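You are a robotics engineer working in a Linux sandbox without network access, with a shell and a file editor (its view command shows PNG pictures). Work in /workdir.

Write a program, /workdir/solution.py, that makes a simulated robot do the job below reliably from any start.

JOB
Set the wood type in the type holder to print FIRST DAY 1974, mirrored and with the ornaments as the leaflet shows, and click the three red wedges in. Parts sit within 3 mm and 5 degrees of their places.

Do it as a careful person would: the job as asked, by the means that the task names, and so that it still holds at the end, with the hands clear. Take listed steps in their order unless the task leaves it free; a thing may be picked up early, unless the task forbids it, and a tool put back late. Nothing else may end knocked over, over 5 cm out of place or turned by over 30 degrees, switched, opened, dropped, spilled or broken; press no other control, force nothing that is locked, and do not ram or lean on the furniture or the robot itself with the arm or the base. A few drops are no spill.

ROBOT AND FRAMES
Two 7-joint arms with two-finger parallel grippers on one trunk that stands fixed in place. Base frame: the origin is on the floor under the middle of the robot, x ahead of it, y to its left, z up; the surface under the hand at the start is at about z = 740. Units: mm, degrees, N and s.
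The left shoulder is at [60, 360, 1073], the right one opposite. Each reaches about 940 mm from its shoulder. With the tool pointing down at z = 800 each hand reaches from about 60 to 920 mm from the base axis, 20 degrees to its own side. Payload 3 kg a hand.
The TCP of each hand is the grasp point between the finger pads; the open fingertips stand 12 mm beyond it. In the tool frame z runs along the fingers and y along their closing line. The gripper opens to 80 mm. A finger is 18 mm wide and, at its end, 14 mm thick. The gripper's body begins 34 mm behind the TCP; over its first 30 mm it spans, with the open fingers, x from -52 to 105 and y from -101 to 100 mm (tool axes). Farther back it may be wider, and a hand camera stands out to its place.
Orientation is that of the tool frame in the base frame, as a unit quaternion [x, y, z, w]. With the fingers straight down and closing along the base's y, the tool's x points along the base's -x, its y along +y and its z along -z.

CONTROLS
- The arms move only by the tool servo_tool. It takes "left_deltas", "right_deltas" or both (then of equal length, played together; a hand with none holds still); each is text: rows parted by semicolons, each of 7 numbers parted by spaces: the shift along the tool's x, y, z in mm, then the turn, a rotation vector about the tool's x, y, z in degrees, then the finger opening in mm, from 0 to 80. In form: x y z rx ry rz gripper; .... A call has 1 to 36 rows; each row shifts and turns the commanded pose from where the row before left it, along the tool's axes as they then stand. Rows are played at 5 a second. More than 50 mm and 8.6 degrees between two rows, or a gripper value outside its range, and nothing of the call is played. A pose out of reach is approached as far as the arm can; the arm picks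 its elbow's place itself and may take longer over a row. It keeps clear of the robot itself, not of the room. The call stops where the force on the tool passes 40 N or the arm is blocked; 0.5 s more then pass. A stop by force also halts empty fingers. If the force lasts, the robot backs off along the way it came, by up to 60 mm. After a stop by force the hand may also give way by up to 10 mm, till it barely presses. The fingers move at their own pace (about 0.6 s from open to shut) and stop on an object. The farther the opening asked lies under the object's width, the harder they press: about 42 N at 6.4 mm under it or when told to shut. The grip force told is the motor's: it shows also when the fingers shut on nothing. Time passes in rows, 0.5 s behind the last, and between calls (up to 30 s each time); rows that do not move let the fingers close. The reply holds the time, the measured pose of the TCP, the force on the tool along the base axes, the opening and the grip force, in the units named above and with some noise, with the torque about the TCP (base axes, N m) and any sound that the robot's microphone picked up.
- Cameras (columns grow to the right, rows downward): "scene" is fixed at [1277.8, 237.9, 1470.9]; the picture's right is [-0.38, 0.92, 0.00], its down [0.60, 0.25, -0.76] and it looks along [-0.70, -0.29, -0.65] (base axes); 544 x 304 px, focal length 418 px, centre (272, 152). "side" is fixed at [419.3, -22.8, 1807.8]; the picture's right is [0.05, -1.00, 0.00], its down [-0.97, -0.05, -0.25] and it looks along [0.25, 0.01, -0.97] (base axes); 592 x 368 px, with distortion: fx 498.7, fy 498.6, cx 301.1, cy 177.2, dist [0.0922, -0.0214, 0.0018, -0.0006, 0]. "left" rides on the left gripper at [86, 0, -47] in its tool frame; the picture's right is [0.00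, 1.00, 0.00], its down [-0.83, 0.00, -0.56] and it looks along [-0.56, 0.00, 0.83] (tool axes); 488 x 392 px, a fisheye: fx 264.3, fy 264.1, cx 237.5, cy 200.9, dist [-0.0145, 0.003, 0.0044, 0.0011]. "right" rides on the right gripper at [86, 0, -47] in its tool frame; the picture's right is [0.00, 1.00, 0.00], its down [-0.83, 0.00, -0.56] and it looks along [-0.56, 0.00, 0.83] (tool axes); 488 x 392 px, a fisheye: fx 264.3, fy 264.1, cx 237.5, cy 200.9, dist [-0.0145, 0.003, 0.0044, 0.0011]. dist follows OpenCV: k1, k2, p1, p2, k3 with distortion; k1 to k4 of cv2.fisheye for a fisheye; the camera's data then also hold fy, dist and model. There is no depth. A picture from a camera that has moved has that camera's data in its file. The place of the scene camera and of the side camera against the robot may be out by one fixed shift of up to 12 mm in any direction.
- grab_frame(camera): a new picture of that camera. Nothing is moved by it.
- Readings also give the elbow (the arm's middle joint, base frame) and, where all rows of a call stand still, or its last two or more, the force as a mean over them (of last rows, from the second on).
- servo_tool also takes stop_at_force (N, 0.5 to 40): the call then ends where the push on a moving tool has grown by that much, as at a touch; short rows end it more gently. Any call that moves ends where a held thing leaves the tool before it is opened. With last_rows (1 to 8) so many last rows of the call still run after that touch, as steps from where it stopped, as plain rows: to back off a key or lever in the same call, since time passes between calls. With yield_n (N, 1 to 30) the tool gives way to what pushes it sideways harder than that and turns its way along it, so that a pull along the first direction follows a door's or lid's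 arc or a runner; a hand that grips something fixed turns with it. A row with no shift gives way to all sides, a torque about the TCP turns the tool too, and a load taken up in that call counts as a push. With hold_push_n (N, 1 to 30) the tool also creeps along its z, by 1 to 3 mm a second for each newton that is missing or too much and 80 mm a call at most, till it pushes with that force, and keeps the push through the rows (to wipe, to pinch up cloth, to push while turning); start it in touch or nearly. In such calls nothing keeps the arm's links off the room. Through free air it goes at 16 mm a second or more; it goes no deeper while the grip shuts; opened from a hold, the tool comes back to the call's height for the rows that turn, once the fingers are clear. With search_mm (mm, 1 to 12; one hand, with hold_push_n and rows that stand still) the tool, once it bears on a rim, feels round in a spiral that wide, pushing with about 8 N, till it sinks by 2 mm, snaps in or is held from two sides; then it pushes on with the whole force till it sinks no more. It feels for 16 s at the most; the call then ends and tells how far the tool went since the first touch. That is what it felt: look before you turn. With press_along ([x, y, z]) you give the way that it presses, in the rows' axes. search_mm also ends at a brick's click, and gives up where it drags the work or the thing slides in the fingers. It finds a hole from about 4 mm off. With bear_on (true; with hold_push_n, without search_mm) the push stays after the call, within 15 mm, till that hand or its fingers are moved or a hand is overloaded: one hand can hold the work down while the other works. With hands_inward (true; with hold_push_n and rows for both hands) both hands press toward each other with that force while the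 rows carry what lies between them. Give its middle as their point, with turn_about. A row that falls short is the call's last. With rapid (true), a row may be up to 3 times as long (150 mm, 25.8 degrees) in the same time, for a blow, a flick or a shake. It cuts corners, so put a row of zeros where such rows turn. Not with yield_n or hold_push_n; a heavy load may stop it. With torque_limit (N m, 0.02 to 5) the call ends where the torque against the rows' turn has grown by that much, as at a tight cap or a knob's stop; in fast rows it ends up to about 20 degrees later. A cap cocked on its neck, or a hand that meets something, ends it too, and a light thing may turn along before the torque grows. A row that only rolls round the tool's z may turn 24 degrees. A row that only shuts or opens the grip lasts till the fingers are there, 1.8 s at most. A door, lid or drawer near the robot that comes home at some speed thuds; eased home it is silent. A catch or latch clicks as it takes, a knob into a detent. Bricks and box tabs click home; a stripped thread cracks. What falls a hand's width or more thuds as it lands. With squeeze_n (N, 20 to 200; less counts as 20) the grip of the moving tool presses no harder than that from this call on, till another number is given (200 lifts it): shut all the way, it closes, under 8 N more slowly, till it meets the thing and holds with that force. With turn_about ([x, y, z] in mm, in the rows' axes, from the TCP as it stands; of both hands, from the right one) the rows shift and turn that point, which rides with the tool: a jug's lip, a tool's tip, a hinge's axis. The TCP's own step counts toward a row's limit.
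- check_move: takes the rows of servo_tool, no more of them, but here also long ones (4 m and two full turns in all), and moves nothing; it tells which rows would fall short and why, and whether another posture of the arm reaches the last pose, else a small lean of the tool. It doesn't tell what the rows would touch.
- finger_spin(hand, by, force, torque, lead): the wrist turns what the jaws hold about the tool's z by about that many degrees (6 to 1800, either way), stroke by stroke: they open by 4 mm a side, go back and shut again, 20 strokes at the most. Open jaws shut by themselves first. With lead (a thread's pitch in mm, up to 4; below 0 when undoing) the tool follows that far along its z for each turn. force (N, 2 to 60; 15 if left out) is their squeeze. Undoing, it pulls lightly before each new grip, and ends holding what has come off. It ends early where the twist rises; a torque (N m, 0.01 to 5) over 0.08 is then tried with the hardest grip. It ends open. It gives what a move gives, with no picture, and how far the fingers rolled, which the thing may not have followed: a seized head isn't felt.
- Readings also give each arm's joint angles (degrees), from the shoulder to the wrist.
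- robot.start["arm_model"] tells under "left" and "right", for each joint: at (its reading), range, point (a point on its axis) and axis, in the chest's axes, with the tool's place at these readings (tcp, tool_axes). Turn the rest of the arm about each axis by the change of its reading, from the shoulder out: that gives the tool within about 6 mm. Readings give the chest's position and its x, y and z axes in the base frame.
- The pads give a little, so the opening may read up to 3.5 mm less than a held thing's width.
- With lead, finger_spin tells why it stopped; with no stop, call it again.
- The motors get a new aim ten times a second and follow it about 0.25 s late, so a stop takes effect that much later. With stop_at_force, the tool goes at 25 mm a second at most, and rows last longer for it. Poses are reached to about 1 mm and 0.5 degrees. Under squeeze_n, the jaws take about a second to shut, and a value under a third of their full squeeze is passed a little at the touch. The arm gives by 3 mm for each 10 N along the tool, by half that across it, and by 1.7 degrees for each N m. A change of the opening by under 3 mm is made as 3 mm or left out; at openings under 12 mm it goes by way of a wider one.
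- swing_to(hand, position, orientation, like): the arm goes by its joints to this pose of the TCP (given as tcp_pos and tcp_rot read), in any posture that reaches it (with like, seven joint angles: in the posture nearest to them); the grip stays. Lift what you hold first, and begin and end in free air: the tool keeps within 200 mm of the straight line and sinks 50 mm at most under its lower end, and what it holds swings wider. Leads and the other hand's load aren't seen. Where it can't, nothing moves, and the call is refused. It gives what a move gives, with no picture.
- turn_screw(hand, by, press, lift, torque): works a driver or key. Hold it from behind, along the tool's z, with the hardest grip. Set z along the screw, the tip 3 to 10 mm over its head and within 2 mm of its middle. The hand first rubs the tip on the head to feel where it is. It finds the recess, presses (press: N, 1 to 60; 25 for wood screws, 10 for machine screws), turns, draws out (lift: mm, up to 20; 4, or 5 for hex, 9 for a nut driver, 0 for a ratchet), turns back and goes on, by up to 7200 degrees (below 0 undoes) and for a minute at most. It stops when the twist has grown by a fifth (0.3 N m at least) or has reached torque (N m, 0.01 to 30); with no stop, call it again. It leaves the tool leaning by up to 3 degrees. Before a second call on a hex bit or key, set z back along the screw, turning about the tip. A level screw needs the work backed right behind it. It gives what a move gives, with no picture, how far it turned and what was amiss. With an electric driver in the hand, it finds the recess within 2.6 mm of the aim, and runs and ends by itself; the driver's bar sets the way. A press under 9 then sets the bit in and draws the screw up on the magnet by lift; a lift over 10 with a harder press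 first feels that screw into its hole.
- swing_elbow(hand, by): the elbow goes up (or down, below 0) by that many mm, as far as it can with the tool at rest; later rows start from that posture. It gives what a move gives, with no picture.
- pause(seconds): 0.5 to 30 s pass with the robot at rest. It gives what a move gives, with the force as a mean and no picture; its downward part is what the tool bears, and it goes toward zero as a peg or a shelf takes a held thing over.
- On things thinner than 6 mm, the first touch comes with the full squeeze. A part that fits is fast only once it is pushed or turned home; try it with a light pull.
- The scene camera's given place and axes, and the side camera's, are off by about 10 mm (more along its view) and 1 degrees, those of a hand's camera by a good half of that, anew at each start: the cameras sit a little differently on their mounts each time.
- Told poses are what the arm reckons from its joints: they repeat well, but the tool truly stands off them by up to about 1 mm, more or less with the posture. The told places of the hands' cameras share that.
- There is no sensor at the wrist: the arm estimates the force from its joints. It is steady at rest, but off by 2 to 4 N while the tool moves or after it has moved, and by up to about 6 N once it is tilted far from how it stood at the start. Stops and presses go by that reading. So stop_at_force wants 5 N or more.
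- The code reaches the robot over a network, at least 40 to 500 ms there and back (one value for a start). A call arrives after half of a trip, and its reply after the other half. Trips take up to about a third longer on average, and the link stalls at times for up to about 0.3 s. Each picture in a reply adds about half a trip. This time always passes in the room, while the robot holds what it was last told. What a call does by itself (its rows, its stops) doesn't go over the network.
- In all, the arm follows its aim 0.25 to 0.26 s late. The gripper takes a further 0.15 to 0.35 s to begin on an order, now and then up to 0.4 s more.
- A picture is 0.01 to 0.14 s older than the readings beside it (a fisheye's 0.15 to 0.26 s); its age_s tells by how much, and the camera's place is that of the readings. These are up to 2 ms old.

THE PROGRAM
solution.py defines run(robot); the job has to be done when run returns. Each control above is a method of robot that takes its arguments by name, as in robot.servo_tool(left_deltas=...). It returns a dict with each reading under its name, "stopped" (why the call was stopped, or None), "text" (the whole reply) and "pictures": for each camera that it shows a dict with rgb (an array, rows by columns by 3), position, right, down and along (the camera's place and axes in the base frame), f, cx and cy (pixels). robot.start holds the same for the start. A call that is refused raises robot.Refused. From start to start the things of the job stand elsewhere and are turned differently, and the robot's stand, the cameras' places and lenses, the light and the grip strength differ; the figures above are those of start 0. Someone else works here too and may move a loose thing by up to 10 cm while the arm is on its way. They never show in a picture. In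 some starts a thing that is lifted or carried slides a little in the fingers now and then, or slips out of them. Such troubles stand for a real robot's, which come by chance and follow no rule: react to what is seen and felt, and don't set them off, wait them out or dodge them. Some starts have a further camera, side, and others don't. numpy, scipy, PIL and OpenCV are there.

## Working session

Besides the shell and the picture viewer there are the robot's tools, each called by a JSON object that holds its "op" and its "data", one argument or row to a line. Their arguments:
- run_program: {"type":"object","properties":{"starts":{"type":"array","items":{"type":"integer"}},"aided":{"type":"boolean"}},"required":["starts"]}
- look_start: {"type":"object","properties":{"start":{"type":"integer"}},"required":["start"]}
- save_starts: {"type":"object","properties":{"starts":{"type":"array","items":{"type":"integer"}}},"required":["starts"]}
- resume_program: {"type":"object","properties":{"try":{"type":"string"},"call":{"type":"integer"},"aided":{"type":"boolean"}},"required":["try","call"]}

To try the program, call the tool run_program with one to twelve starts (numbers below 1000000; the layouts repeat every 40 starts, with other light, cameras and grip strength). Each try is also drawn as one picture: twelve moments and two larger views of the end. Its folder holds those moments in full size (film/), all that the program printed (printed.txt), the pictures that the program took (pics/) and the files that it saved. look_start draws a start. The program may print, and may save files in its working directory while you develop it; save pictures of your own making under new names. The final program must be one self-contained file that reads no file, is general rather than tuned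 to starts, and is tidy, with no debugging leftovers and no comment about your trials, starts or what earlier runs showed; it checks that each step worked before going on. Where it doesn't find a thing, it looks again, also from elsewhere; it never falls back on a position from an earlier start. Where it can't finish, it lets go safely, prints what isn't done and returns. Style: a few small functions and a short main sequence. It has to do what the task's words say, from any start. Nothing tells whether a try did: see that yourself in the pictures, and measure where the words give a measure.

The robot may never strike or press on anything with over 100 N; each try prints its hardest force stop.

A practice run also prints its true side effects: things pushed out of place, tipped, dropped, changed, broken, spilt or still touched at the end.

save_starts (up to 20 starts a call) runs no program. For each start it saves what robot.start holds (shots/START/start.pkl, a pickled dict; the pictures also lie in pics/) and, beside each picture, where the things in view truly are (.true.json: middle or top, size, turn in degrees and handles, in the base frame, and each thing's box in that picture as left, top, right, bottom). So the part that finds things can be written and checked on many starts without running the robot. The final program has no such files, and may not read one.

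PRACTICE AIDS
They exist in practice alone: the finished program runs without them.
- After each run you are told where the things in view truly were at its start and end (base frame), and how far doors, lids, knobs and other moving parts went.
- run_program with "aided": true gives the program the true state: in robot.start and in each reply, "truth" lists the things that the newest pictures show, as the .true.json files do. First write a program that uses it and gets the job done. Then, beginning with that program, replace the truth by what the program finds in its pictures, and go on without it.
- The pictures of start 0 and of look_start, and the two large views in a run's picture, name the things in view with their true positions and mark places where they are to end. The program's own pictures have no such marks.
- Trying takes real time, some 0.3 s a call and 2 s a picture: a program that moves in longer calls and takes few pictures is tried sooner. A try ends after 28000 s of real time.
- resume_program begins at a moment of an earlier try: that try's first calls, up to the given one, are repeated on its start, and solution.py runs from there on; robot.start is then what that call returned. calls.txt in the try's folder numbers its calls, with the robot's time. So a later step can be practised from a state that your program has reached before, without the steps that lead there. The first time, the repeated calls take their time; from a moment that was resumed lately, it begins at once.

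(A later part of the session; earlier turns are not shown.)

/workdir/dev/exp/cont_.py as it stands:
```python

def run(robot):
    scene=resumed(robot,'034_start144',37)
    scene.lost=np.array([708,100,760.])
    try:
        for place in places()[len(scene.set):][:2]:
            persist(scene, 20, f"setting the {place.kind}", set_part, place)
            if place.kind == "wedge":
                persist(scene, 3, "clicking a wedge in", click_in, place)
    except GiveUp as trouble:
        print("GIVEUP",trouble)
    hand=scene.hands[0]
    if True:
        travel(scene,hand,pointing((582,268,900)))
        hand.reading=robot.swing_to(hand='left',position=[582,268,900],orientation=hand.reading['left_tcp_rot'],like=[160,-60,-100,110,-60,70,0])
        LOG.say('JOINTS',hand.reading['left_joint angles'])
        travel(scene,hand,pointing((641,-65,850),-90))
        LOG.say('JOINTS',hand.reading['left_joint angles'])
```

{"op": "run_program", "data": {
  "starts": [1029,1030,1031,1032,1033,1034,1035,1036,1037,1038,1039,1040]
}}

```text
start 1029: the program ran to its end; ended at 918 s after 509 calls; force stops 0; side effects: none; picture: runs/047_start1029/film.png
truly, at the start (base frame, mm): type holder middle [574.0, 2.0, 751.0], turned 169.0 degrees; letter f type middle [575.0, -190.0, 752.0], turned -71.0 degrees; letter i type middle [776.0, 46.0, 752.0], turned 117.0 degrees; letter r type middle [668.0, 236.0, 752.0], turned 97.0 degrees; letter s type middle [776.0, -243.0, 752.0], turned -55.0 degrees; letter t type middle [714.0, 110.0, 752.0], turned 80.0 degrees; letter d type middle [753.0, -93.0, 752.0], turned 168.0 degrees; letter a type middle [824.0, 88.0, 752.0], turned -71.0 degrees; letter y type middle [749.0, 233.0, 752.0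], turned -30.0 degrees; post horn type middle [702.0, -156.0, 752.0], turned -83.0 degrees; star type middle [647.0, 403.0, 752.0], turned 127.0 degrees; figure one type middle [648.0, -189.0, 752.0], turned 50.0 degrees; figure nine type middle [789.0, 386.0, 752.0], turned 150.0 degrees; figure seven type middle [590.0, 109.0, 752.0], turned -30.0 degrees; figure four type middle [817.0, 336.0, 752.0], turned -165.0 degrees; star type middle [687.0, 171.0, 752.0], turned 169.0 degrees
truly, at the end (base frame, mm): type holder middle [574.0, 2.0, 751.0], turned 169.0 degrees; letter f type middle [511.0, -20.0, 762.0], turned 169.0 degrees; letter i type middle [523.0, -22.0, 762.0], turned 170.0 degrees; letter r type middle [535.0, -25.0, 762.0], turned 170.0 degrees; letter s type middle [550.0, -28.0, 762.0], turned 169.0 degrees; letter t type middle [564.0, -30.0, 762.0], turned 169.0 degrees; letter d type middle [512.0, 14.0, 762.0], turned 169.0 degrees; letter a type middle [528.0, 11.0, 762.0], turned 169.0 degrees; letter y type middle [544.0, 8.0, 762.0], turned 169.0 degrees; post horn type middle [569.0, 3.0, 762.0], turned 169.0 degrees; star type middle [586.0, 34.0, 762.0], turned 169.0 degrees; figure one type middle [529.0, 44.0, 762.0], turned 169.0 degrees; figure nine type middle [542.0, 42.0, 762.0], turned 169.0 degrees; figure seven type middle [555.0, 39.0, 762.0], turned 169.0 degrees; figure four type middle [570.0, 37.0, 762.0], turned 169.0 degrees; star type middle [515.0, 47.0, 762.0], turned 170.0 degrees
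The type is set and the three wedges have clicked in.

start 1030: the program ran to its end; ended at 1226 s after 595 calls; force stops 0; side effects: none; picture: runs/047_start1030/film.png
truly, at the start (base frame, mm): type holder middle [669.0, 5.0, 751.0], turned -91.0 degrees; letter f type middle [773.0, -163.0, 752.0], turned 142.0 degrees; letter i type middle [626.0, -183.0, 752.0], turned -63.0 degrees; letter r type middle [819.0, 299.0, 752.0], turned 57.0 degrees; letter s type middle [718.0, -322.0, 752.0], turned 7.0 degrees; letter t type middle [650.0, -270.0, 752.0], turned -24.0 degrees; letter d type middle [661.0, -127.0, 752.0], turned -90.0 degrees; letter a type middle [723.0, -122.0, 752.0], turned 24.0 degrees; letter y type middle [760.0, 21.0, 752.0], turned 4.0 degrees; post horn type middle [583.0, 157.0, 752.0], turned -157.0 degrees; star type middle [548.0, 290.0, 752.0], turned -81.0 degrees; figure one type middle [605.0, -141.0, 752.0], turned 72.0 degrees; figure nine type middle [712.0, 231.0, 752.0], turned 173.0 degrees; figure seven type middle [563.0, 10.0, 752.0], turned -86.0 degrees; figure four type middle [520.0, 186.0, 752.0], turned 48.0 degrees; star type middle [700.0, 150.0, 752.0], turned -65.0 degrees
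truly, at the end (base frame, mm): type holder middle [669.0, 5.0, 751.0], turned -91.0 degrees; letter f type middle [701.0, -54.0, 762.0], turned -91.0 degrees; letter i type middle [701.0, -42.0, 762.0], turned -91.0 degrees; letter r type middle [701.0, -30.0, 762.0], turned -91.0 degrees; letter s type middle [702.0, -15.0, 762.0], turned 89.0 degrees; letter t type middle [702.0, 0.0, 762.0], turned -91.0 degrees; letter d type middle [667.0, -59.0, 762.0], turned -91.0 degrees; letter a type middle [668.0, -42.0, 762.0], turned -92.0 degrees; letter y type middle [669.0, -25.0, 762.0], turned -92.0 degrees; post horn type middle [669.0, 0.0, 762.0], turned -91.0 degrees; star type middle [635.0, -61.0, 762.0], turned -92.0 degrees; figure one type middle [634.0, -47.0, 762.0], turned -92.0 degrees; figure nine type middle [635.0, -34.0, 762.0], turned -92.0 degrees; figure seven type middle [635.0, -20.0, 762.0], turned -92.0 degrees; figure four type middle [635.0, -5.0, 762.0], turned -91.0 degrees; star type middle [635.0, 12.0, 762.0], turned -91.0 degrees
While setting the R: the R has slipped out of the fingers.
While setting the S: the S has slipped out of the fingers.
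While setting the waves: stopped in row 3 (left hand): the held thing left the tool; the commanded pose is now the measured one.
While setting the waves: the waves isn't as it was seen before.
The type is set and the three wedges have clicked in.

start 1031: the program ran to its end; ended at 1220 s after 554 calls; force stops 0; side effects: none; picture: runs/047_start1031/film.png
truly, at the start (base frame, mm): type holder middle [665.0, 101.0, 751.0], turned -93.0 degrees; letter f type middle [550.0, 95.0, 752.0], turned -77.0 degrees; letter i type middle [668.0, 316.0, 752.0], turned 178.0 degrees; letter r type middle [566.0, 258.0, 752.0], turned -43.0 degrees; letter s type middle [637.0, -182.0, 752.0], turned -93.0 degrees; letter t type middle [690.0, 255.0, 752.0], turned -17.0 degrees; letter d type middle [675.0, -134.0, 752.0], turned 127.0 degrees; letter a type middle [496.0, -275.0, 752.0], turned 70.0 degrees; letter y type middle [732.0, 243.0, 752.0], turned 100.0 degrees; post horn type middle [486.0, 97.0, 752.0], turned -93.0 degrees; star type middle [627.0, 364.0, 752.0], turned 151.0 degrees; figure one type middle [740.0, -114.0, 752.0], turned -11.0 degrees; figure nine type middle [715.0, 299.0, 752.0], turned -160.0 degrees; figure seven type middle [551.0, 185.0, 752.0], turned 97.0 degrees; figure four type middle [525.0, 226.0, 752.0], turned -90.0 degrees; star type middle [759.0, 146.0, 752.0], turned -70.0 degrees
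truly, at the end (base frame, mm): type holder middle [665.0, 101.0, 751.0], turned -93.0 degrees; letter f type middle [696.0, 42.0, 762.0], turned -93.0 degrees; letter i type middle [697.0, 53.0, 762.0], turned 87.0 degrees; letter r type middle [697.0, 66.0, 762.0], turned -93.0 degrees; letter s type middle [698.0, 80.0, 762.0], turned -93.0 degrees; letter t type middle [699.0, 95.0, 762.0], turned -93.0 degrees; letter d type middle [662.0, 38.0, 762.0], turned -93.0 degrees; letter a type middle [663.0, 54.0, 762.0], turned -93.0 degrees; letter y type middle [664.0, 71.0, 762.0], turned -93.0 degrees; post horn type middle [666.0, 96.0, 762.0], turned -93.0 degrees; star type middle [628.0, 37.0, 762.0], turned 86.0 degrees; figure one type middle [629.0, 51.0, 762.0], turned -94.0 degrees; figure nine type middle [630.0, 64.0, 762.0], turned -94.0 degrees; figure seven type middle [631.0, 78.0, 762.0], turned -94.0 degrees; figure four type middle [631.0, 93.0, 762.0], turned -94.0 degrees; star type middle [632.0, 109.0, 762.0], turned -94.0 degrees
While setting the waves: the waves has slipped out of the fingers.
While setting the wedge: the wedge isn't as it was seen before.
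The type is set and the three wedges have clicked in.

start 1032: the program ran to its end; ended at 1092 s after 613 calls; force stops 0; side effects: none; picture: runs/047_start1032/film.png
truly, at the start (base frame, mm): type holder middle [675.0, 190.0, 751.0], turned -90.0 degrees; letter f type middle [558.0, -41.0, 752.0], turned 51.0 degrees; letter i type middle [820.0, 540.0, 752.0], turned 150.0 degrees; letter r type middle [896.0, 439.0, 752.0], turned -132.0 degrees; letter s type middle [774.0, 119.0, 752.0], turned -109.0 degrees; letter t type middle [559.0, 176.0, 752.0], turned 122.0 degrees; letter d type middle [762.0, 81.0, 752.0], turned -24.0 degrees; letter a type middle [722.0, 5.0, 752.0], turned 129.0 degrees; letter y type middle [534.0, 232.0, 752.0], turned -170.0 degrees; post horn type middle [611.0, -58.0, 752.0], turned -102.0 degrees; star type middle [729.0, 375.0, 752.0], turned -71.0 degrees; figure one type middle [709.0, -65.0, 752.0], turned -153.0 degrees; figure nine type middle [563.0, 541.0, 752.0], turned 17.0 degrees; figure seven type middle [686.0, 417.0, 752.0], turned 153.0 degrees; figure four type middle [455.0, 375.0, 752.0], turned -74.0 degrees; star type middle [655.0, 365.0, 752.0], turned -72.0 degrees
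truly, at the end (base frame, mm): type holder middle [675.0, 190.0, 751.0], turned -90.0 degrees; letter f type middle [709.0, 132.0, 762.0], turned -89.0 degrees; letter i type middle [709.0, 144.0, 762.0], turned 90.0 degrees; letter r type middle [709.0, 157.0, 762.0], turned -90.0 degrees; letter s type middle [708.0, 171.0, 762.0], turned -90.0 degrees; letter t type middle [709.0, 186.0, 762.0], turned -90.0 degrees; letter d type middle [675.0, 127.0, 762.0], turned -90.0 degrees; letter a type middle [675.0, 143.0, 762.0], turned -90.0 degrees; letter y type middle [675.0, 160.0, 762.0], turned -90.0 degrees; post horn type middle [675.0, 185.0, 762.0], turned -90.0 degrees; star type middle [642.0, 196.0, 762.0], turned -90.0 degrees; figure one type middle [642.0, 137.0, 762.0], turned -90.0 degrees; figure nine type middle [641.0, 150.0, 762.0], turned -90.0 degrees; figure seven type middle [641.0, 164.0, 762.0], turned -90.0 degrees; figure four type middle [642.0, 179.0, 762.0], turned -90.0 degrees; star type middle [642.0, 123.0, 762.0], turned -90.0 degrees
While setting the R: the part's face can't be read from there.
While setting the S: there is no room for this grip.
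While setting the wedge: the part's face can't be read from there.
While setting the wedge: stopped in row 4 (left hand): the held thing left the tool; the commanded pose is now the measured one.
The type is set and the three wedges have clicked in.

start 1033: the program ran to its end; ended at 1165 s after 542 calls; force stops 0; side effects: none; picture: runs/047_start1033/film.png
truly, at the start (base frame, mm): type holder middle [549.0, 123.0, 751.0], turned 11.0 degrees; letter f type middle [730.0, 46.0, 752.0], turned 29.0 degrees; letter i type middle [646.0, -31.0, 752.0], turned 79.0 degrees; letter r type middle [774.0, 266.0, 752.0], turned 8.0 degrees; letter s type middle [786.0, -188.0, 752.0], turned -72.0 degrees; letter t type middle [751.0, 351.0, 752.0], turned 151.0 degrees; letter d type middle [742.0, 202.0, 752.0], turned 120.0 degrees; letter a type middle [885.0, -112.0, 752.0], turned 148.0 degrees; letter y type middle [827.0, 216.0, 752.0], turned -163.0 degrees; post horn type middle [781.0, 2.0, 752.0], turned 59.0 degrees; star type middle [725.0, 312.0, 752.0], turned -81.0 degrees; figure one type middle [720.0, -153.0, 752.0], turned -43.0 degrees; figure nine type middle [889.0, 442.0, 752.0], turned 93.0 degrees; figure seven type middle [685.0, 301.0, 752.0], turned 15.0 degrees; figure four type middle [526.0, 410.0, 752.0], turned 19.0 degrees; star type middle [769.0, 150.0, 752.0], turned 152.0 degrees
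truly, at the end (base frame, mm): type holder middle [549.0, 123.0, 751.0], turned 11.0 degrees; letter f type middle [600.0, 167.0, 762.0], turned 11.0 degrees; letter i type middle [589.0, 165.0, 762.0], turned 11.0 degrees; letter r type middle [577.0, 163.0, 762.0], turned 11.0 degrees; letter s type middle [562.0, 160.0, 762.0], turned -169.0 degrees; letter t type middle [548.0, 158.0, 762.0], turned 11.0 degrees; letter d type middle [612.0, 135.0, 762.0], turned 11.0 degrees; letter a type middle [596.0, 132.0, 762.0], turned 11.0 degrees; letter y type middle [579.0, 129.0, 762.0], turned 11.0 degrees; post horn type middle [555.0, 124.0, 762.0], turned 11.0 degrees; star type middle [621.0, 102.0, 762.0], turned 11.0 degrees; figure one type middle [607.0, 100.0, 762.0], turned 11.0 degrees; figure nine type middle [595.0, 97.0, 762.0], turned 11.0 degrees; figure seven type middle [581.0, 95.0, 762.0], turned 11.0 degrees; figure four type middle [566.0, 92.0, 762.0], turned 11.0 degrees; star type middle [551.0, 90.0, 762.0], turned -169.0 degrees
While setting the horn: the horn has slipped out of the fingers.
The type is set and the three wedges have clicked in.

start 1034: the program ran to its end; ended at 1048 s after 546 calls; force stops 0; side effects: none; picture: runs/047_start1034/film.png
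truly, at the start (base frame, mm): type holder middle [694.0, 22.0, 751.0], turned -90.0 degrees; letter f type middle [719.0, 188.0, 752.0], turned 130.0 degrees; letter i type middle [806.0, 43.0, 752.0], turned 51.0 degrees; letter r type middle [528.0, 207.0, 752.0], turned 78.0 degrees; letter s type middle [623.0, -175.0, 752.0], turned 32.0 degrees; letter t type middle [509.0, -67.0, 752.0], turned -13.0 degrees; letter d type middle [521.0, -251.0, 752.0], turned -81.0 degrees; letter a type middle [643.0, -345.0, 752.0], turned 111.0 degrees; letter y type middle [619.0, 219.0, 752.0], turned 40.0 degrees; post horn type middle [714.0, -212.0, 752.0], turned -95.0 degrees; star type middle [499.0, 255.0, 752.0], turned -52.0 degrees; figure one type middle [771.0, -95.0, 752.0], turned 166.0 degrees; figure nine type middle [736.0, 327.0, 752.0], turned 46.0 degrees; figure seven type middle [758.0, 142.0, 752.0], turned -6.0 degrees; figure four type middle [786.0, 238.0, 752.0], turned -102.0 degrees; star type middle [550.0, 164.0, 752.0], turned -56.0 degrees
truly, at the end (base frame, mm): type holder middle [694.0, 22.0, 751.0], turned -90.0 degrees; letter f type middle [727.0, -36.0, 762.0], turned -91.0 degrees; letter i type middle [727.0, -24.0, 762.0], turned 89.0 degrees; letter r type middle [727.0, -12.0, 762.0], turned -91.0 degrees; letter s type middle [728.0, 3.0, 762.0], turned 89.0 degrees; letter t type middle [727.0, 18.0, 762.0], turned -91.0 degrees; letter d type middle [693.0, -41.0, 762.0], turned -90.0 degrees; letter a type middle [694.0, -25.0, 762.0], turned -90.0 degrees; letter y type middle [693.0, -8.0, 762.0], turned -90.0 degrees; post horn type middle [693.0, 17.0, 762.0], turned -90.0 degrees; star type middle [660.0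, 28.0, 762.0], turned -90.0 degrees; figure one type middle [660.0, -30.0, 762.0], turned -90.0 degrees; figure nine type middle [660.0, -17.0, 762.0], turned -90.0 degrees; figure seven type middle [660.0, -3.0, 762.0], turned -90.0 degrees; figure four type middle [660.0, 12.0, 762.0], turned -90.0 degrees; star type middle [660.0, -44.0, 762.0], turned -90.0 degrees
While setting the Y: the Y isn't as it was seen before.
The type is set and the three wedges have clicked in.

start 1035: the program ran to its end; ended at 867 s after 493 calls; force stops 0; side effects: none; picture: runs/047_start1035/film.png
truly, at the start (base frame, mm): type holder middle [659.0, -10.0, 751.0], turned -90.0 degrees; letter f type middle [462.0, -11.0, 752.0], turned -148.0 degrees; letter i type middle [506.0, -4.0, 752.0], turned 159.0 degrees; letter r type middle [472.0, 302.0, 752.0], turned -83.0 degrees; letter s type middle [635.0, -312.0, 752.0], turned -152.0 degrees; letter t type middle [593.0, -176.0, 752.0], turned -8.0 degrees; letter d type middle [529.0, 43.0, 752.0], turned 37.0 degrees; letter a type middle [548.0, -238.0, 752.0], turned 162.0 degrees; letter y type middle [723.0, 197.0, 752.0], turned -47.0 degrees; post horn type middle [643.0, -264.0, 752.0], turned -162.0 degrees; star type middle [627.0, 218.0, 752.0], turned 86.0 degrees; figure one type middle [614.0, -137.0, 752.0], turned -75.0 degrees; figure nine type middle [714.0, 366.0, 752.0], turned -85.0 degrees; figure seven type middle [772.0, 27.0, 752.0], turned -150.0 degrees; figure four type middle [762.0, 303.0, 752.0], turned 142.0 degrees; star type middle [653.0, 180.0, 752.0], turned 11.0 degrees
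truly, at the end (base frame, mm): type holder middle [659.0, -10.0, 751.0], turned -90.0 degrees; letter f type middle [692.0, -68.0, 762.0], turned -90.0 degrees; letter i type middle [693.0, -56.0, 762.0], turned 90.0 degrees; letter r type middle [692.0, -44.0, 762.0], turned -90.0 degrees; letter s type middle [692.0, -29.0, 762.0], turned -90.0 degrees; letter t type middle [692.0, -14.0, 762.0], turned -90.0 degrees; letter d type middle [658.0, -74.0, 762.0], turned -90.0 degrees; letter a type middle [658.0, -57.0, 762.0], turned -90.0 degrees; letter y type middle [659.0, -40.0, 762.0], turned -90.0 degrees; post horn type middle [658.0, -15.0, 762.0], turned -90.0 degrees; star type middle [625.0, -4.0, 762.0], turned 91.0 degrees; figure one type middle [625.0, -62.0, 762.0], turned -89.0 degrees; figure nine type middle [625.0, -49.0, 762.0], turned -89.0 degrees; figure seven type middle [625.0, -35.0, 762.0], turned -89.0 degrees; figure four type middle [625.0, -20.0, 762.0], turned -89.0 degrees; star type middle [625.0, -76.0, 762.0], turned -89.0 degrees
The type is set and the three wedges have clicked in.

start 1036: the program ran to its end; ended at 1088 s after 621 calls; force stops 0; side effects: none; picture: runs/047_start1036/film.png
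truly, at the start (base frame, mm): type holder middle [756.0, 118.0, 751.0], turned -87.0 degrees; letter f type middle [642.0, 29.0, 752.0], turned -47.0 degrees; letter i type middle [790.0, 244.0, 752.0], turned -118.0 degrees; letter r type middle [595.0, 418.0, 752.0], turned 136.0 degrees; letter s type middle [624.0, 208.0, 752.0], turned 148.0 degrees; letter t type middle [659.0, 139.0, 752.0], turned 92.0 degrees; letter d type middle [693.0, -149.0, 752.0], turned -11.0 degrees; letter a type middle [848.0, -27.0, 752.0], turned -152.0 degrees; letter y type middle [889.0, 397.0, 752.0], turned -13.0 degrees; post horn type middle [532.0, 90.0, 752.0], turned 156.0 degrees; star type middle [817.0, 503.0, 752.0], turned 32.0 degrees; figure one type middle [692.0, 240.0, 752.0], turned -99.0 degrees; figure nine type middle [599.0, 324.0, 752.0], turned 89.0 degrees; figure seven type middle [855.0, 162.0, 752.0], turned 55.0 degrees; figure four type middle [639.0, 278.0, 752.0], turned -129.0 degrees; star type middle [848.0, 307.0, 752.0], turned -124.0 degrees
truly, at the end (base frame, mm): type holder middle [756.0, 118.0, 751.0], turned -87.0 degrees; letter f type middle [793.0, 62.0, 762.0], turned -87.0 degrees; letter i type middle [793.0, 74.0, 762.0], turned -87.0 degrees; letter r type middle [792.0, 86.0, 762.0], turned -87.0 degrees; letter s type middle [790.0, 101.0, 762.0], turned 93.0 degrees; letter t type middle [789.0, 116.0, 762.0], turned -87.0 degrees; letter d type middle [760.0, 54.0, 762.0], turned -87.0 degrees; letter a type middle [759.0, 71.0, 762.0], turned -87.0 degrees; letter y type middle [758.0, 87.0, 762.0], turned -87.0 degrees; post horn type middle [756.0, 112.0, 762.0], turned -87.0 degrees; star type middle [727.0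, 50.0, 762.0], turned -87.0 degrees; figure one type middle [726.0, 63.0, 762.0], turned -87.0 degrees; figure nine type middle [725.0, 76.0, 762.0], turned -87.0 degrees; figure seven type middle [724.0, 90.0, 762.0], turned -87.0 degrees; figure four type middle [723.0, 105.0, 762.0], turned -87.0 degrees; star type middle [722.0, 121.0, 762.0], turned -87.0 degrees
The type is set and the three wedges have clicked in.

start 1037: the program ran to its end; ended at 1006 s after 565 calls; force stops 0; side effects: none; picture: runs/047_start1037/film.png
truly, at the start (base frame, mm): type holder middle [725.0, 140.0, 751.0], turned -90.0 degrees; letter f type middle [587.0, 244.0, 752.0], turned 116.0 degrees; letter i type middle [600.0, 135.0, 752.0], turned 71.0 degrees; letter r type middle [523.0, 262.0, 752.0], turned -33.0 degrees; letter s type middle [818.0, 223.0, 752.0], turned 134.0 degrees; letter t type middle [549.0, 15.0, 752.0], turned -77.0 degrees; letter d type middle [598.0, -39.0, 752.0], turned -41.0 degrees; letter a type middle [660.0, -173.0, 752.0], turned 177.0 degrees; letter y type middle [841.0, 118.0, 752.0], turned -77.0 degrees; post horn type middle [618.0, 188.0, 752.0], turned -25.0 degrees; star type middle [788.0, 388.0, 752.0], turned -22.0 degrees; figure one type middle [612.0, 91.0, 752.0], turned -116.0 degrees; figure nine type middle [636.0, 425.0, 752.0], turned 59.0 degrees; figure seven type middle [835.0, 76.0, 752.0], turned 129.0 degrees; figure four type middle [853.0, 274.0, 752.0], turned 105.0 degrees; star type middle [709.0, 286.0, 752.0], turned -72.0 degrees
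truly, at the end (base frame, mm): type holder middle [725.0, 140.0, 751.0], turned -90.0 degrees; letter f type middle [759.0, 82.0, 762.0], turned -90.0 degrees; letter i type middle [758.0, 94.0, 762.0], turned 90.0 degrees; letter r type middle [758.0, 106.0, 762.0], turned -90.0 degrees; letter s type middle [759.0, 121.0, 762.0], turned 90.0 degrees; letter t type middle [758.0, 136.0, 762.0], turned -90.0 degrees; letter d type middle [725.0, 76.0, 762.0], turned -90.0 degrees; letter a type middle [725.0, 93.0, 762.0], turned -90.0 degrees; letter y type middle [725.0, 109.0, 762.0], turned -90.0 degrees; post horn type middle [725.0, 134.0, 762.0], turned -90.0 degrees; star type middle [691.0, 145.0, 762.0], turned -90.0 degrees; figure one type middle [692.0, 87.0, 762.0], turned -90.0 degrees; figure nine type middle [692.0, 100.0, 762.0], turned -90.0 degrees; figure seven type middle [691.0, 114.0, 762.0], turned -90.0 degrees; figure four type middle [691.0, 129.0, 762.0], turned -90.0 degrees; star type middle [691.0, 73.0, 762.0], turned -90.0 degrees
The type is set and the three wedges have clicked in.

start 1038: the program ran to its end; ended at 911 s after 511 calls; force stops 0; side effects: none; picture: runs/047_start1038/film.png
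truly, at the start (base frame, mm): type holder middle [675.0, 12.0, 751.0], turned -80.0 degrees; letter f type middle [780.0, -320.0, 752.0], turned -82.0 degrees; letter i type middle [563.0, 137.0, 752.0], turned -109.0 degrees; letter r type middle [612.0, 376.0, 752.0], turned 22.0 degrees; letter s type middle [787.0, 51.0, 752.0], turned -64.0 degrees; letter t type middle [543.0, -14.0, 752.0], turned -155.0 degrees; letter d type middle [570.0, 179.0, 752.0], turned -153.0 degrees; letter a type middle [826.0, -227.0, 752.0], turned -86.0 degrees; letter y type middle [479.0, 111.0, 752.0], turned -141.0 degrees; post horn type middle [502.0, -133.0, 752.0], turned -129.0 degrees; star type middle [571.0, 361.0, 752.0], turned -53.0 degrees; figure one type middle [564.0, -212.0, 752.0], turned 4.0 degrees; figure nine type middle [759.0, 339.0, 752.0], turned 63.0 degrees; figure seven type middle [781.0, 167.0, 752.0], turned -47.0 degrees; figure four type middle [747.0, 404.0, 752.0], turned 167.0 degrees; star type middle [625.0, 189.0, 752.0], turned -112.0 degrees
truly, at the end (base frame, mm): type holder middle [675.0, 12.0, 751.0], turned -80.0 degrees; letter f type middle [718.0, -39.0, 762.0], turned -81.0 degrees; letter i type middle [716.0, -28.0, 762.0], turned -81.0 degrees; letter r type middle [714.0, -15.0, 762.0], turned -81.0 degrees; letter s type middle [712.0, -1.0, 762.0], turned 100.0 degrees; letter t type middle [709.0, 14.0, 762.0], turned -80.0 degrees; letter d type middle [686.0, -51.0, 762.0], turned -80.0 degrees; letter a type middle [683.0, -34.0, 762.0], turned -80.0 degrees; letter y type middle [680.0, -18.0, 762.0], turned -80.0 degrees; post horn type middle [676.0, 7.0, 762.0], turned -80.0 degrees; star type middle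 [654.0, -59.0, 762.0], turned -80.0 degrees; figure one type middle [651.0, -45.0, 762.0], turned -80.0 degrees; figure nine type middle [648.0, -33.0, 762.0], turned -80.0 degrees; figure seven type middle [646.0, -19.0, 762.0], turned -80.0 degrees; figure four type middle [644.0, -4.0, 762.0], turned -80.0 degrees; star type middle [641.0, 12.0, 762.0], turned -80.0 degrees
The type is set and the three wedges have clicked in.

start 1039: the program ran to its end; ended at 1118 s after 546 calls; force stops 0; side effects: none; picture: runs/047_start1039/film.png
truly, at the start (base frame, mm): type holder middle [723.0, 61.0, 751.0], turned -91.0 degrees; letter f type middle [585.0, -330.0, 752.0], turned 168.0 degrees; letter i type middle [557.0, 12.0, 752.0], turned -53.0 degrees; letter r type middle [835.0, 326.0, 752.0], turned 85.0 degrees; letter s type middle [563.0, 142.0, 752.0], turned -75.0 degrees; letter t type middle [639.0, 71.0, 752.0], turned 175.0 degrees; letter d type middle [639.0, -223.0, 752.0], turned -63.0 degrees; letter a type middle [761.0, -127.0, 752.0], turned 138.0 degrees; letter y type middle [841.0, 55.0, 752.0], turned 119.0 degrees; post horn type middle [488.0, -12.0, 752.0], turned 37.0 degrees; star type middle [601.0, 246.0, 752.0], turned 15.0 degrees; figure one type middle [600.0, -279.0, 752.0], turned -9.0 degrees; figure nine type middle [793.0, 281.0, 752.0], turned 66.0 degrees; figure seven type middle [708.0, 217.0, 752.0], turned -178.0 degrees; figure four type middle [643.0, 199.0, 752.0], turned 24.0 degrees; star type middle [580.0, 89.0, 752.0], turned -61.0 degrees
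truly, at the end (base frame, mm): type holder middle [723.0, 61.0, 751.0], turned -91.0 degrees; letter f type middle [756.0, 3.0, 762.0], turned -91.0 degrees; letter i type middle [756.0, 14.0, 762.0], turned -91.0 degrees; letter r type middle [756.0, 27.0, 762.0], turned -91.0 degrees; letter s type middle [756.0, 41.0, 762.0], turned -91.0 degrees; letter t type middle [757.0, 56.0, 762.0], turned -91.0 degrees; letter d type middle [722.0, -3.0, 762.0], turned -91.0 degrees; letter a type middle [722.0, 14.0, 762.0], turned -91.0 degrees; letter y type middle [723.0, 31.0, 762.0], turned -91.0 degrees; post horn type middle [723.0, 55.0, 762.0], turned -91.0 degrees; star type middle [690.0, 67.0, 762.0], turned -92.0 degrees; figure one type middle [689.0, 9.0, 762.0], turned -91.0 degrees; figure nine type middle [689.0, 22.0, 762.0], turned -91.0 degrees; figure seven type middle [689.0, 36.0, 762.0], turned -91.0 degrees; figure four type middle [690.0, 51.0, 762.0], turned -91.0 degrees; star type middle [688.0, -5.0, 762.0], turned -91.0 degrees
While setting the A: the A has slipped out of the fingers.
While setting the 1: the 1 has slipped out of the fingers.
The type is set and the three wedges have clicked in.

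start 1040: the program ran to its end; ended at 2279 s after 569 calls; force stops 0; side effects: none; picture: runs/047_start1040/film.png
truly, at the start (base frame, mm): type holder middle [708.0, 3.0, 751.0], turned -91.0 degrees; letter f type middle [584.0, 51.0, 752.0], turned -4.0 degrees; letter i type middle [475.0, 44.0, 752.0], turned -118.0 degrees; letter r type middle [745.0, 303.0, 752.0], turned 5.0 degrees; letter s type middle [566.0, -271.0, 752.0], turned -5.0 degrees; letter t type middle [803.0, 129.0, 752.0], turned -130.0 degrees; letter d type middle [660.0, -381.0, 752.0], turned -9.0 degrees; letter a type middle [777.0, -339.0, 752.0], turned -36.0 degrees; letter y type middle [718.0, 192.0, 752.0], turned -141.0 degrees; post horn type middle [870.0, -339.0, 752.0], turned -11.0 degrees; star type middle [658.0, 370.0, 752.0], turned -152.0 degrees; figure one type middle [729.0, -192.0, 752.0], turned 69.0 degrees; figure nine type middle [669.0, 217.0, 752.0], turned 168.0 degrees; figure seven type middle [775.0, 202.0, 752.0], turned 65.0 degrees; figure four type middle [742.0, 147.0, 752.0], turned -80.0 degrees; star type middle [667.0, 162.0, 752.0], turned -108.0 degrees
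truly, at the end (base frame, mm): type holder middle [708.0, 3.0, 751.0], turned -91.0 degrees; letter f type middle [741.0, -55.0, 762.0], turned -92.0 degrees; letter i type middle [741.0, -42.0, 762.0], turned -91.0 degrees; letter r type middle [741.0, -30.0, 762.0], turned -91.0 degrees; letter s type middle [708.0, -31.0, 767.0], turned 89.0 degrees; letter t type middle [803.0, 129.0, 752.0], turned -130.0 degrees; letter d type middle [660.0, -381.0, 752.0], turned -9.0 degrees; letter a type middle [777.0, -339.0, 752.0], turned -36.0 degrees; letter y type middle [718.0, 192.0, 752.0], turned -141.0 degrees; post horn type middle [870.0, -339.0, 752.0], turned -11.0 degrees; star type middle [658.0, 370.0, 752.0], turned -152.0 degrees; figure one type middle [729.0, -192.0, 752.0], turned 69.0 degrees; figure nine type middle [669.0, 217.0, 752.0], turned 168.0 degrees; figure seven type middle [775.0, 202.0, 752.0], turned 65.0 degrees; figure four type middle [742.0, 147.0, 752.0], turned -80.0 degrees; star type middle [667.0, 162.0, 752.0], turned -108.0 degrees
While setting the S: the S has slipped out of the fingers.
While setting the S: the S isn't as it was seen before.
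Not done: a S can't be found. Still to be set: ['S', 'T', 'D', 'A', 'Y', 'horn', 'star', '1', '9', '7', '4', 'star', 'waves', 'wedge', 'wedge', 'wedge']
```

```bash
cd /workdir/dev; cat pics.py; cat ends.py | head -30; ls /workdir/runs/047_start1040/pics | sed -n '55,110p' | tr '\n' ' '; grep -n pause /workdir/runs/047_start1040/calls.txt | head
```

```text
import sys,glob,os,cv2,numpy as np,json
d='/workdir/runs/'+sys.argv[1]; ims=[]
for n in sys.argv[2:]:
    p=glob.glob(d+'/pics/%03d_*.png'%int(n))[0]; j=json.load(open(p[:-3]+'json')); print(n,j['position'],j['along'])
    im=cv2.resize(cv2.imread(p)[70:340,110:380],None,fx=1.15,fy=1.15,interpolation=cv2.INTER_CUBIC)
    cv2.putText(im,os.path.basename(p),(4,14),0,.5,(0,255,255),1); ims.append(im)
while len(ims)%4: ims.append(ims[0]*0)
cv2.imwrite('/workdir/view/a.png',np.vstack([np.hstack(ims[i:i+4]) for i in range(0,len(ims),4)]))
import sys,glob,os,cv2,numpy as np,json
ims=[]
for d in sorted(sum([glob.glob('/workdir/runs/%s_*'%a) for a in sys.argv[1:]],[])):
    pics=sorted(glob.glob(d+'/pics/*.png'),key=lambda p:int(os.path.basename(p).split('_')[0]))
    pics=[p for p in pics if p.endswith(('left.png','right.png'))]
    im=cv2.imread(pics[-2]); 
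    im=cv2.resize(im[40:300,100:390],None,fx=1.45,fy=1.45,interpolation=cv2.INTER_CUBIC)
    cv2.putText(im,os.path.basename(d),(4,14),0,.5,(0,255,255),1); ims.append(im)
n=3 if len(ims)>4 else 2
while len(ims)%n: ims.append(ims[0]*0)
cv2.imwrite('/workdir/view/ends.png',np.vstack([np.hstack(ims[i:i+n]) for i in range(0,len(ims),n)]))
062_right.json 062_right.png 064_right.json 064_right.png 068_left.json 068_left.png 071_left.json 071_left.png 073_left.json 073_left.png 075_left.json 075_left.png 078_left.json 078_left.png 083_right.json 083_right.png 091_right.json 091_right.png 099_right.json 099_right.png 103_right.json 103_right.png 110_right.json 110_right.png 118_right.json 118_right.png 124_left.json 124_left.png 131_left.json 131_left.png 139_left.json 139_left.png 143_right.json 143_right.png 145_right.json 145_right.png 148_right.json 148_right.png 152_right.json 152_right.png 162_left.json 162_left.png 164_left.json 164_left.png 168_right.json 168_right.png 170_right.json 170_right.png 172_right.json 172_right.png 175_right.json 175_right.png 177_right.json 177_right.png 179_right.json 179_right.png 132:132 276.2 s pause
```

```bash
cd /workdir/dev; ls /workdir/runs/047_start1040/pics | grep png | sed -n '42,80p' | tr '\n' ' '; python pics.py 047_start1040 131 139 143 145 148 152 168 170 172 175 177 179 >/dev/null
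```

```text
131_left.png 139_left.png 143_right.png 145_right.png 148_right.png 152_right.png 162_left.png 164_left.png 168_right.png 170_right.png 172_right.png 175_right.png 177_right.png 179_right.png 181_right.png 184_right.png 186_right.png 189_right.png 191_right.png 193_right.png 196_right.png 198_right.png 200_right.png 203_right.png 205_right.png 207_right.png 210_left.png 212_left.png 216_left.png 218_left.png 220_left.png 223_left.png 227_right.png 229_right.png 231_right.png 235_left.png 237_left.png 239_left.png 241_left.png 
```

View /workdir/view/a.png

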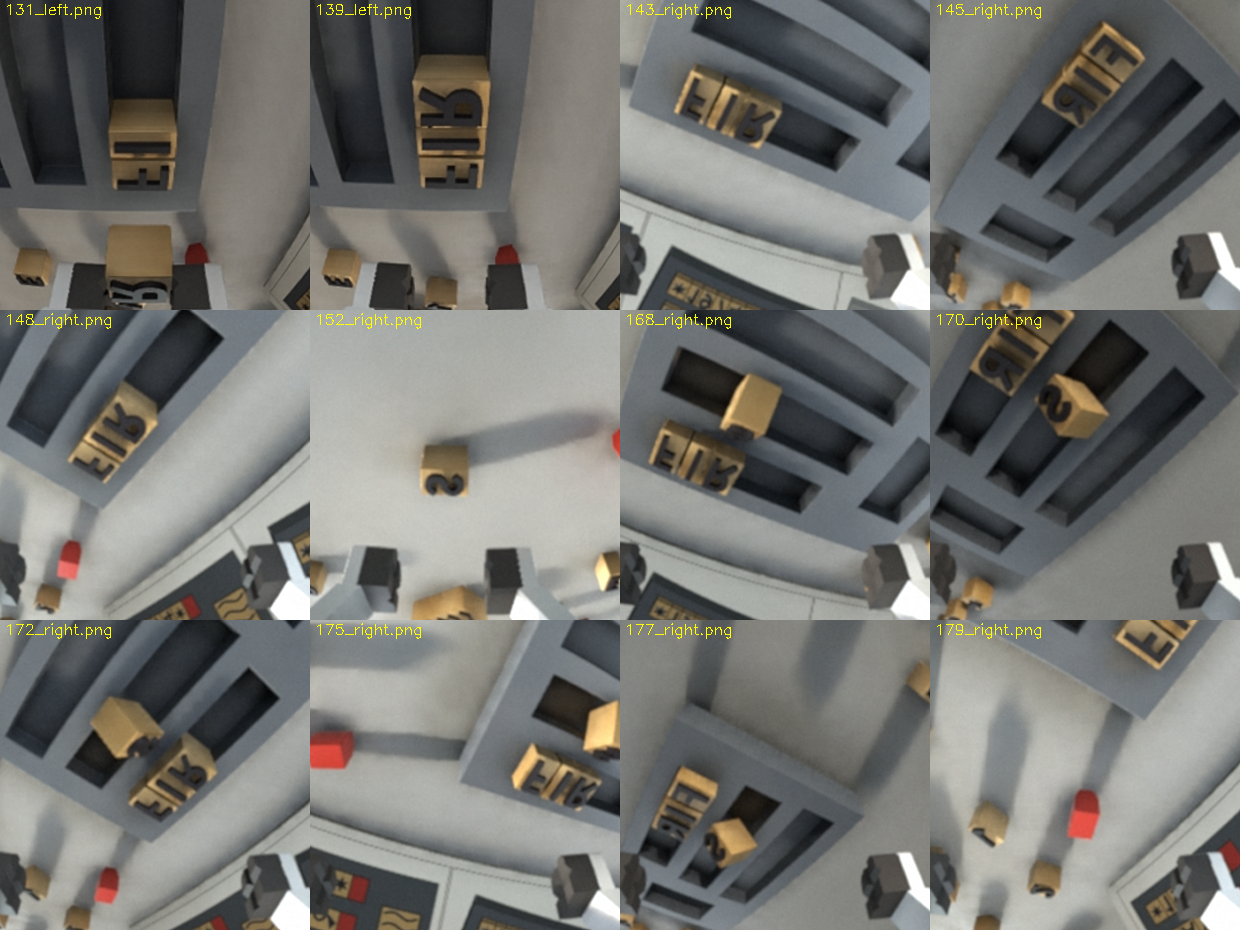

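```bash
cd /workdir/dev; ls; cat cont.sh chaos.sh dv.py raw.py | head -90; cat dbg.py | head -70; cat /workdir/runs/047_start1040/pics/168_right.json; sed -n 150,172p /workdir/runs/047_start1040/calls.txt | tr '\n' ';'
```

```text
__pycache__
ba.pkl
build.sh
cal0.pkl
cal_12.pkl
cal_16.pkl
cal_32.pkl
cal_33.pkl
cal_5.pkl
chaos.sh
cont.sh
core.py
dbg.py
dv.py
e1.py
e2.py
e3.py
e4.py
ed.py
ends.py
exp
exp.sh
final.sh
final_043.py
final_046.py
fits0.pkl
fits1.pkl
geo.py
kick.py
layouts.pkl
measure.py
measure2.py
mv.py
old_core.py
p1.py
p2.py
p3.py
p4.py
parts
parts_020
parts_024
parts_028
parts_030
parts_034
parts_042
parts_043
parts_045
pics.py
raw.py
rep.sh
sheet.py
summ.py
t1.py
t10.py
t11.py
t12.py
t13.py
t14.py
t15.py
t16.py
t17.py
t18.py
t19.py
t2.py
t20.py
t21.py
t22.py
t3.py
t30.py
t31.py
t32.py
t33.py
t34.py
t35.py
t4.py
t40.py
t41.py
t42.py
t43.py
t44.py
t45.py
t46.py
t47.py
t48.py
t5.py
t50.py
t51.py
t52.py
t53.py
t54.py
t55.py
t56.py
t57.py
t6.py
t60.py
t61.py
t62.py
t63.py
t64.py
t65.py
t66.py
t67.py
t68.py
t69.py
t7.py
t70.py
t71.py
t72.py
t73.py
t74.py
t75.py
t8.py
t80.py
t81.py
t82.py
t9.py
t90.py
t91.py
t92.py
t93.py
t94.py
t95.py
unused.py
#!/bin/sh
sed "s/FOLDER_/$1/; s/VIEW_/$2/; s/COUNT_/$3/; s/PRE_/$4/; s/TWIST_/${5:-False}/" /workdir/dev/exp/cont.py > /workdir/dev/exp/cont_.py; sh /workdir/dev/exp.sh cont_
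#!/bin/sh
sed "s/MODE_/'$1'/; s/P_:/$2:/; s/SEED_/$3/" /workdir/dev/exp/chaos.py > /workdir/dev/exp/chaos_.py; sh /workdir/dev/exp.sh chaos_
import pickle, time, sys, os, json, glob
import numpy as np, cv2
import core as C
from core import *
from geo import save, tile, load
np.set_printoptions(precision=2,suppress=True,linewidth=160)
class Cam:
    def __init__(s,m=None): s.mount=None; s.balance=None
def toolof(rep,h):
    T=pose(rep[h+'_tcp_pos']); T[:3,:3]=Rotation.from_quat(rep[h+'_tcp_rot']).as_matrix(); return T
def logviews(path,cams):
    L=pickle.load(open(path,'rb'))
    for e in L: e['view']=View(e['pic'],cams[e['hand']],toolof(e['rep'],e['hand']),e['rep'][e['hand']+'_grip_width'])
    return L
def show_fit(view,part,others=(),n=130):
    s=Sighting(view,part,others); d=s.patch.draw(part.kind,part.pose).sum(0)
    rgb=s.patch.read(np.asarray(view.picture['rgb'])); e=np.zeros(s.used.shape,np.float32); 
    if s.used.any(): e[s.used]=s.errors(part.kind,part.pose)
    a=np.clip(cv2.resize(rgb,(n,n),interpolation=cv2.INTER_CUBIC)*1.3,0,255).astype(np.uint8)
    b=cv2.resize(np.clip(128+e*200,0,255).astype(np.uint8)*s.used,(n,n),interpolation=cv2.INTER_NEAREST)
    cs,_=cv2.findContours(np.uint8(cv2.resize(d,(n,n),interpolation=cv2.INTER_CUBIC)>.5),cv2.RETR_LIST,cv2.CHAIN_APPROX_NONE); cv2.drawContours(a,cs,-1,(0,255,0),1)
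    cv2.putText(a,'%s %.2f'%(part.kind,part.misfit),(2,12),0,.4,(255,255,0),1)
    return np.vstack([a,np.dstack([b]*3)])
def show_holder(v,H,parts=(),sc=2):
    im=cv2.resize(np.asarray(v.picture['rgb']),None,fx=sc,fy=sc,interpolation=cv2.INTER_CUBIC); im=np.clip(im*1.4,0,255).astype(np.uint8)
    pts,px,n,st,pk=rim_in_view(v,H,2,v.clear); pr=v.project(apply(H,pts)); d=((pr-px)*n).sum(1)
    for p,dd,s in zip(pr,d,st):
        cv2.circle(im,np.int32((p*sc+(sc-1)/2)*16).tolist(),20,(0,255,0) if abs(dd)<.8 and s>.3 else (255,0,0) if s>.3 else (0,0,255),-1,cv2.LINE_AA,4)
    return im
NAMES={'letter f type':'F','letter i type':'I','letter r type':'R','letter s type':'S','letter t type':'T','letter d type':'D','letter a type':'A','letter y type':'Y'}
def truth_of(s):
    out={}
    for f in glob.glob(f'/workdir/shots/{s%40}/pics/*.true.json'):
        t=json.load(open(f)); t=t if isinstance(t,list) else t['things']
        for x in t: out[(x['name'],tuple(np.round(np.array(x['centre'][:2])/5)))]=x
    return list(out.values())

def run_views(folder):
    """Views of a run, with the state at each."""
    out=[]; f=open(folder+'/views.pkl','rb')
    while True:
        try: out.append(pickle.load(f))
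        except Exception: break
    pics=[p for p in sorted(glob.glob(folder+'/pics/*.png'),key=lambda p:int(os.path.basename(p).split('_')[0])) if p.endswith(('_left.png','_right.png'))]
    pics=pics[-len(out):]
    for e,p in zip(out,pics):
        e['file']=p
    return out
def view_of(e,later=None):
    cam=Cam(); cam.mount=(later or e)['mount']; cam.balance=e['balance']; cam.held=e['held'] and Part(*e['held']); cam.tool=e['tool']
    pic=dict(e['pic']); pic['rgb']=cv2.imread(e['file'])[:,:,::-1].copy()
    return View(pic,cam,e['tool'],e['opening'])
def crop(view,point,r=40,n=360):
    px=view.project(point); rgb=np.asarray(view.picture['rgb']); 
    k=r*view.focal[0]/np.linalg.norm(view.eye-point)
    M=np.array([[2*k/n,0,px[0]-k],[0,2*k/n,px[1]-k]])
    return np.clip(cv2.warpAffine(rgb,M,(n,n),flags=cv2.INTER_CUBIC|cv2.WARP_INVERSE_MAP)*1.3,0,255).astype(np.uint8)
class Rb:
    start=pickle.load(open('/workdir/shots/0/start.pkl','rb'))
def scene_at(e):
    sc=Scene(Rb); sc.holder=e['holder']; sc.leaflets=e['leaflets']; sc.area=e['area']
    sc.fixtures=np.vstack([leaflet_points(l,i>0) for i,l in enumerate(sc.leaflets)])
    sc.loose=[Part(*p) for p in e['loose']]; sc.set=[Part(*p) for p in e['set']]
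    return sc
from dv import *
def raw_view(folder,n,ref,opening=80):
    """A view from a run without log; ref is a logged view of the same hand and start."""
    p=glob.glob('/workdir/runs/%s/pics/%03d_*.png'%(folder,n))[0]; pic=json.load(open(p[:-3]+'json')); pic['rgb']=cv2.imread(p)[:,:,::-1].copy()
    def cp(j):
        T=np.eye(4); u,_,v=np.linalg.svd(np.array([j[a] for a in ('right','down','along')],float).T); T[:3,:3]=u@v; T[:3,3]=j['position']; return T
    tool=cp(pic)@inverse(cp(ref['pic']))@ref['tool']
    cam=Cam(); cam.mount=ref['mount']; cam.balance=ref['balance']; cam.held=None; cam.tool=tool
    return View(pic,cam,tool,opening)
import numpy as np, pickle, time, sys
np.set_printoptions(precision=2,suppress=True,linewidth=200)
class Log:
    def __init__(s): s.on=False; s.views=[]; s.t0=time.time(); s.scene=None; s.f=None
    def start(s,scene): s.on=True; s.scene=scene; s.f=open('debug.txt','w'); s.v=open('views.pkl','wb'); s.n=0
    def say(s,*a):
        if s.on: print('%4d'%(time.time()-s.t0),*[('%.2f'%x if isinstance(x,(float,np.floating)) else x) for x in a],file=s.f,flush=True)
    def view(s,v):
        if not s.on: return
        sc=s.scene; h=v.camera
        pickle.dump(dict(n=s.n,hand=h.name,pic={k:x for k,x in v.picture.items() if k!='rgb'},tool=v.tool,opening=v.opening,mount=h.mount,balance=h.balance,mounts={x.name:x.mount for x in sc.hands},balances={x.name:x.balance for x in sc.hands},
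            held=h.held and (h.held.kind,h.held.pose),holder=sc.holder,leaflets=sc.leaflets,area=sc.area,loose=[(p.kind,p.pose,p.misfit) for p in sc.loose],set=[(p.kind,p.pose) for p in sc.set]),s.v); s.v.flush()
        s.say('view',s.n,h.name,'elbow',h.reading.get(h.name+'_elbow')); s.n+=1
    def move(s,h,target,opt):
        if not s.on: return
        r=h.reading; extra=[l for l in r['text'].split('\n') if not l.startswith(('left','right','chest','t:'))]
        s.say('  move',h.name[0],target[:3,3],'hd %.0f'%h.heading(target),'err',h.tool[:3,3]-target[:3,3],'w %.1f'%h.width,'F',np.array(r[h.name+'_force']),'t',r['t'],opt or '',extra or '')
    def part(s,tag,p):
        if s.on: s.say(tag,p.kind,p.middle,'yaw %.1f'%np.degrees(np.arctan2(p.pose[1,0],p.pose[0,0])),'up %.2f'%p.pose[2,2],'misfit',p.misfit)
    def holder(s,sc,h,share):
        if s.on: s.say('holder',h[:3,3],'yaw %.2f'%np.degrees(np.arctan2(h[1,0],h[0,0])),'tilt',np.degrees(h[2,:2]),'share',share)
LOG=Log()
{"position": [658.9, -52.9, 876.1], "right": [-0.458, 0.889, 0.0018], "down": [0.7365, 0.3783, 0.5608], "along": [0.4978, 0.2583, -0.828], "f": 264.3, "cx": 237.5, "cy": 200.9, "fy": 264.1, "dist": [-0.0145, 0.003, 0.0044, 0.0011], "model": "fisheye", "age_s": 0.205}150 349.9 s grab_frame;151 357.2 s servo_tool;152 357.3 s grab_frame;153 360.9 s servo_tool;154 361.1 s grab_frame;155 366.8 s servo_tool;156 366.9 s grab_frame;157 400.1 s servo_tool;158 400.2 s grab_frame;159 403.9 s servo_tool;160 404.0 s grab_frame;161 409.6 s servo_tool;162 409.7 s grab_frame;163 443.0 s servo_tool;164 443.1 s grab_frame;165 446.8 s servo_tool;166 446.9 s grab_frame;167 452.6 s servo_tool;168 452.7 s grab_frame;169 485.7 s servo_tool;170 485.8 s grab_frame;171 489.5 s servo_tool;172 489.6 s grab_frame;
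```

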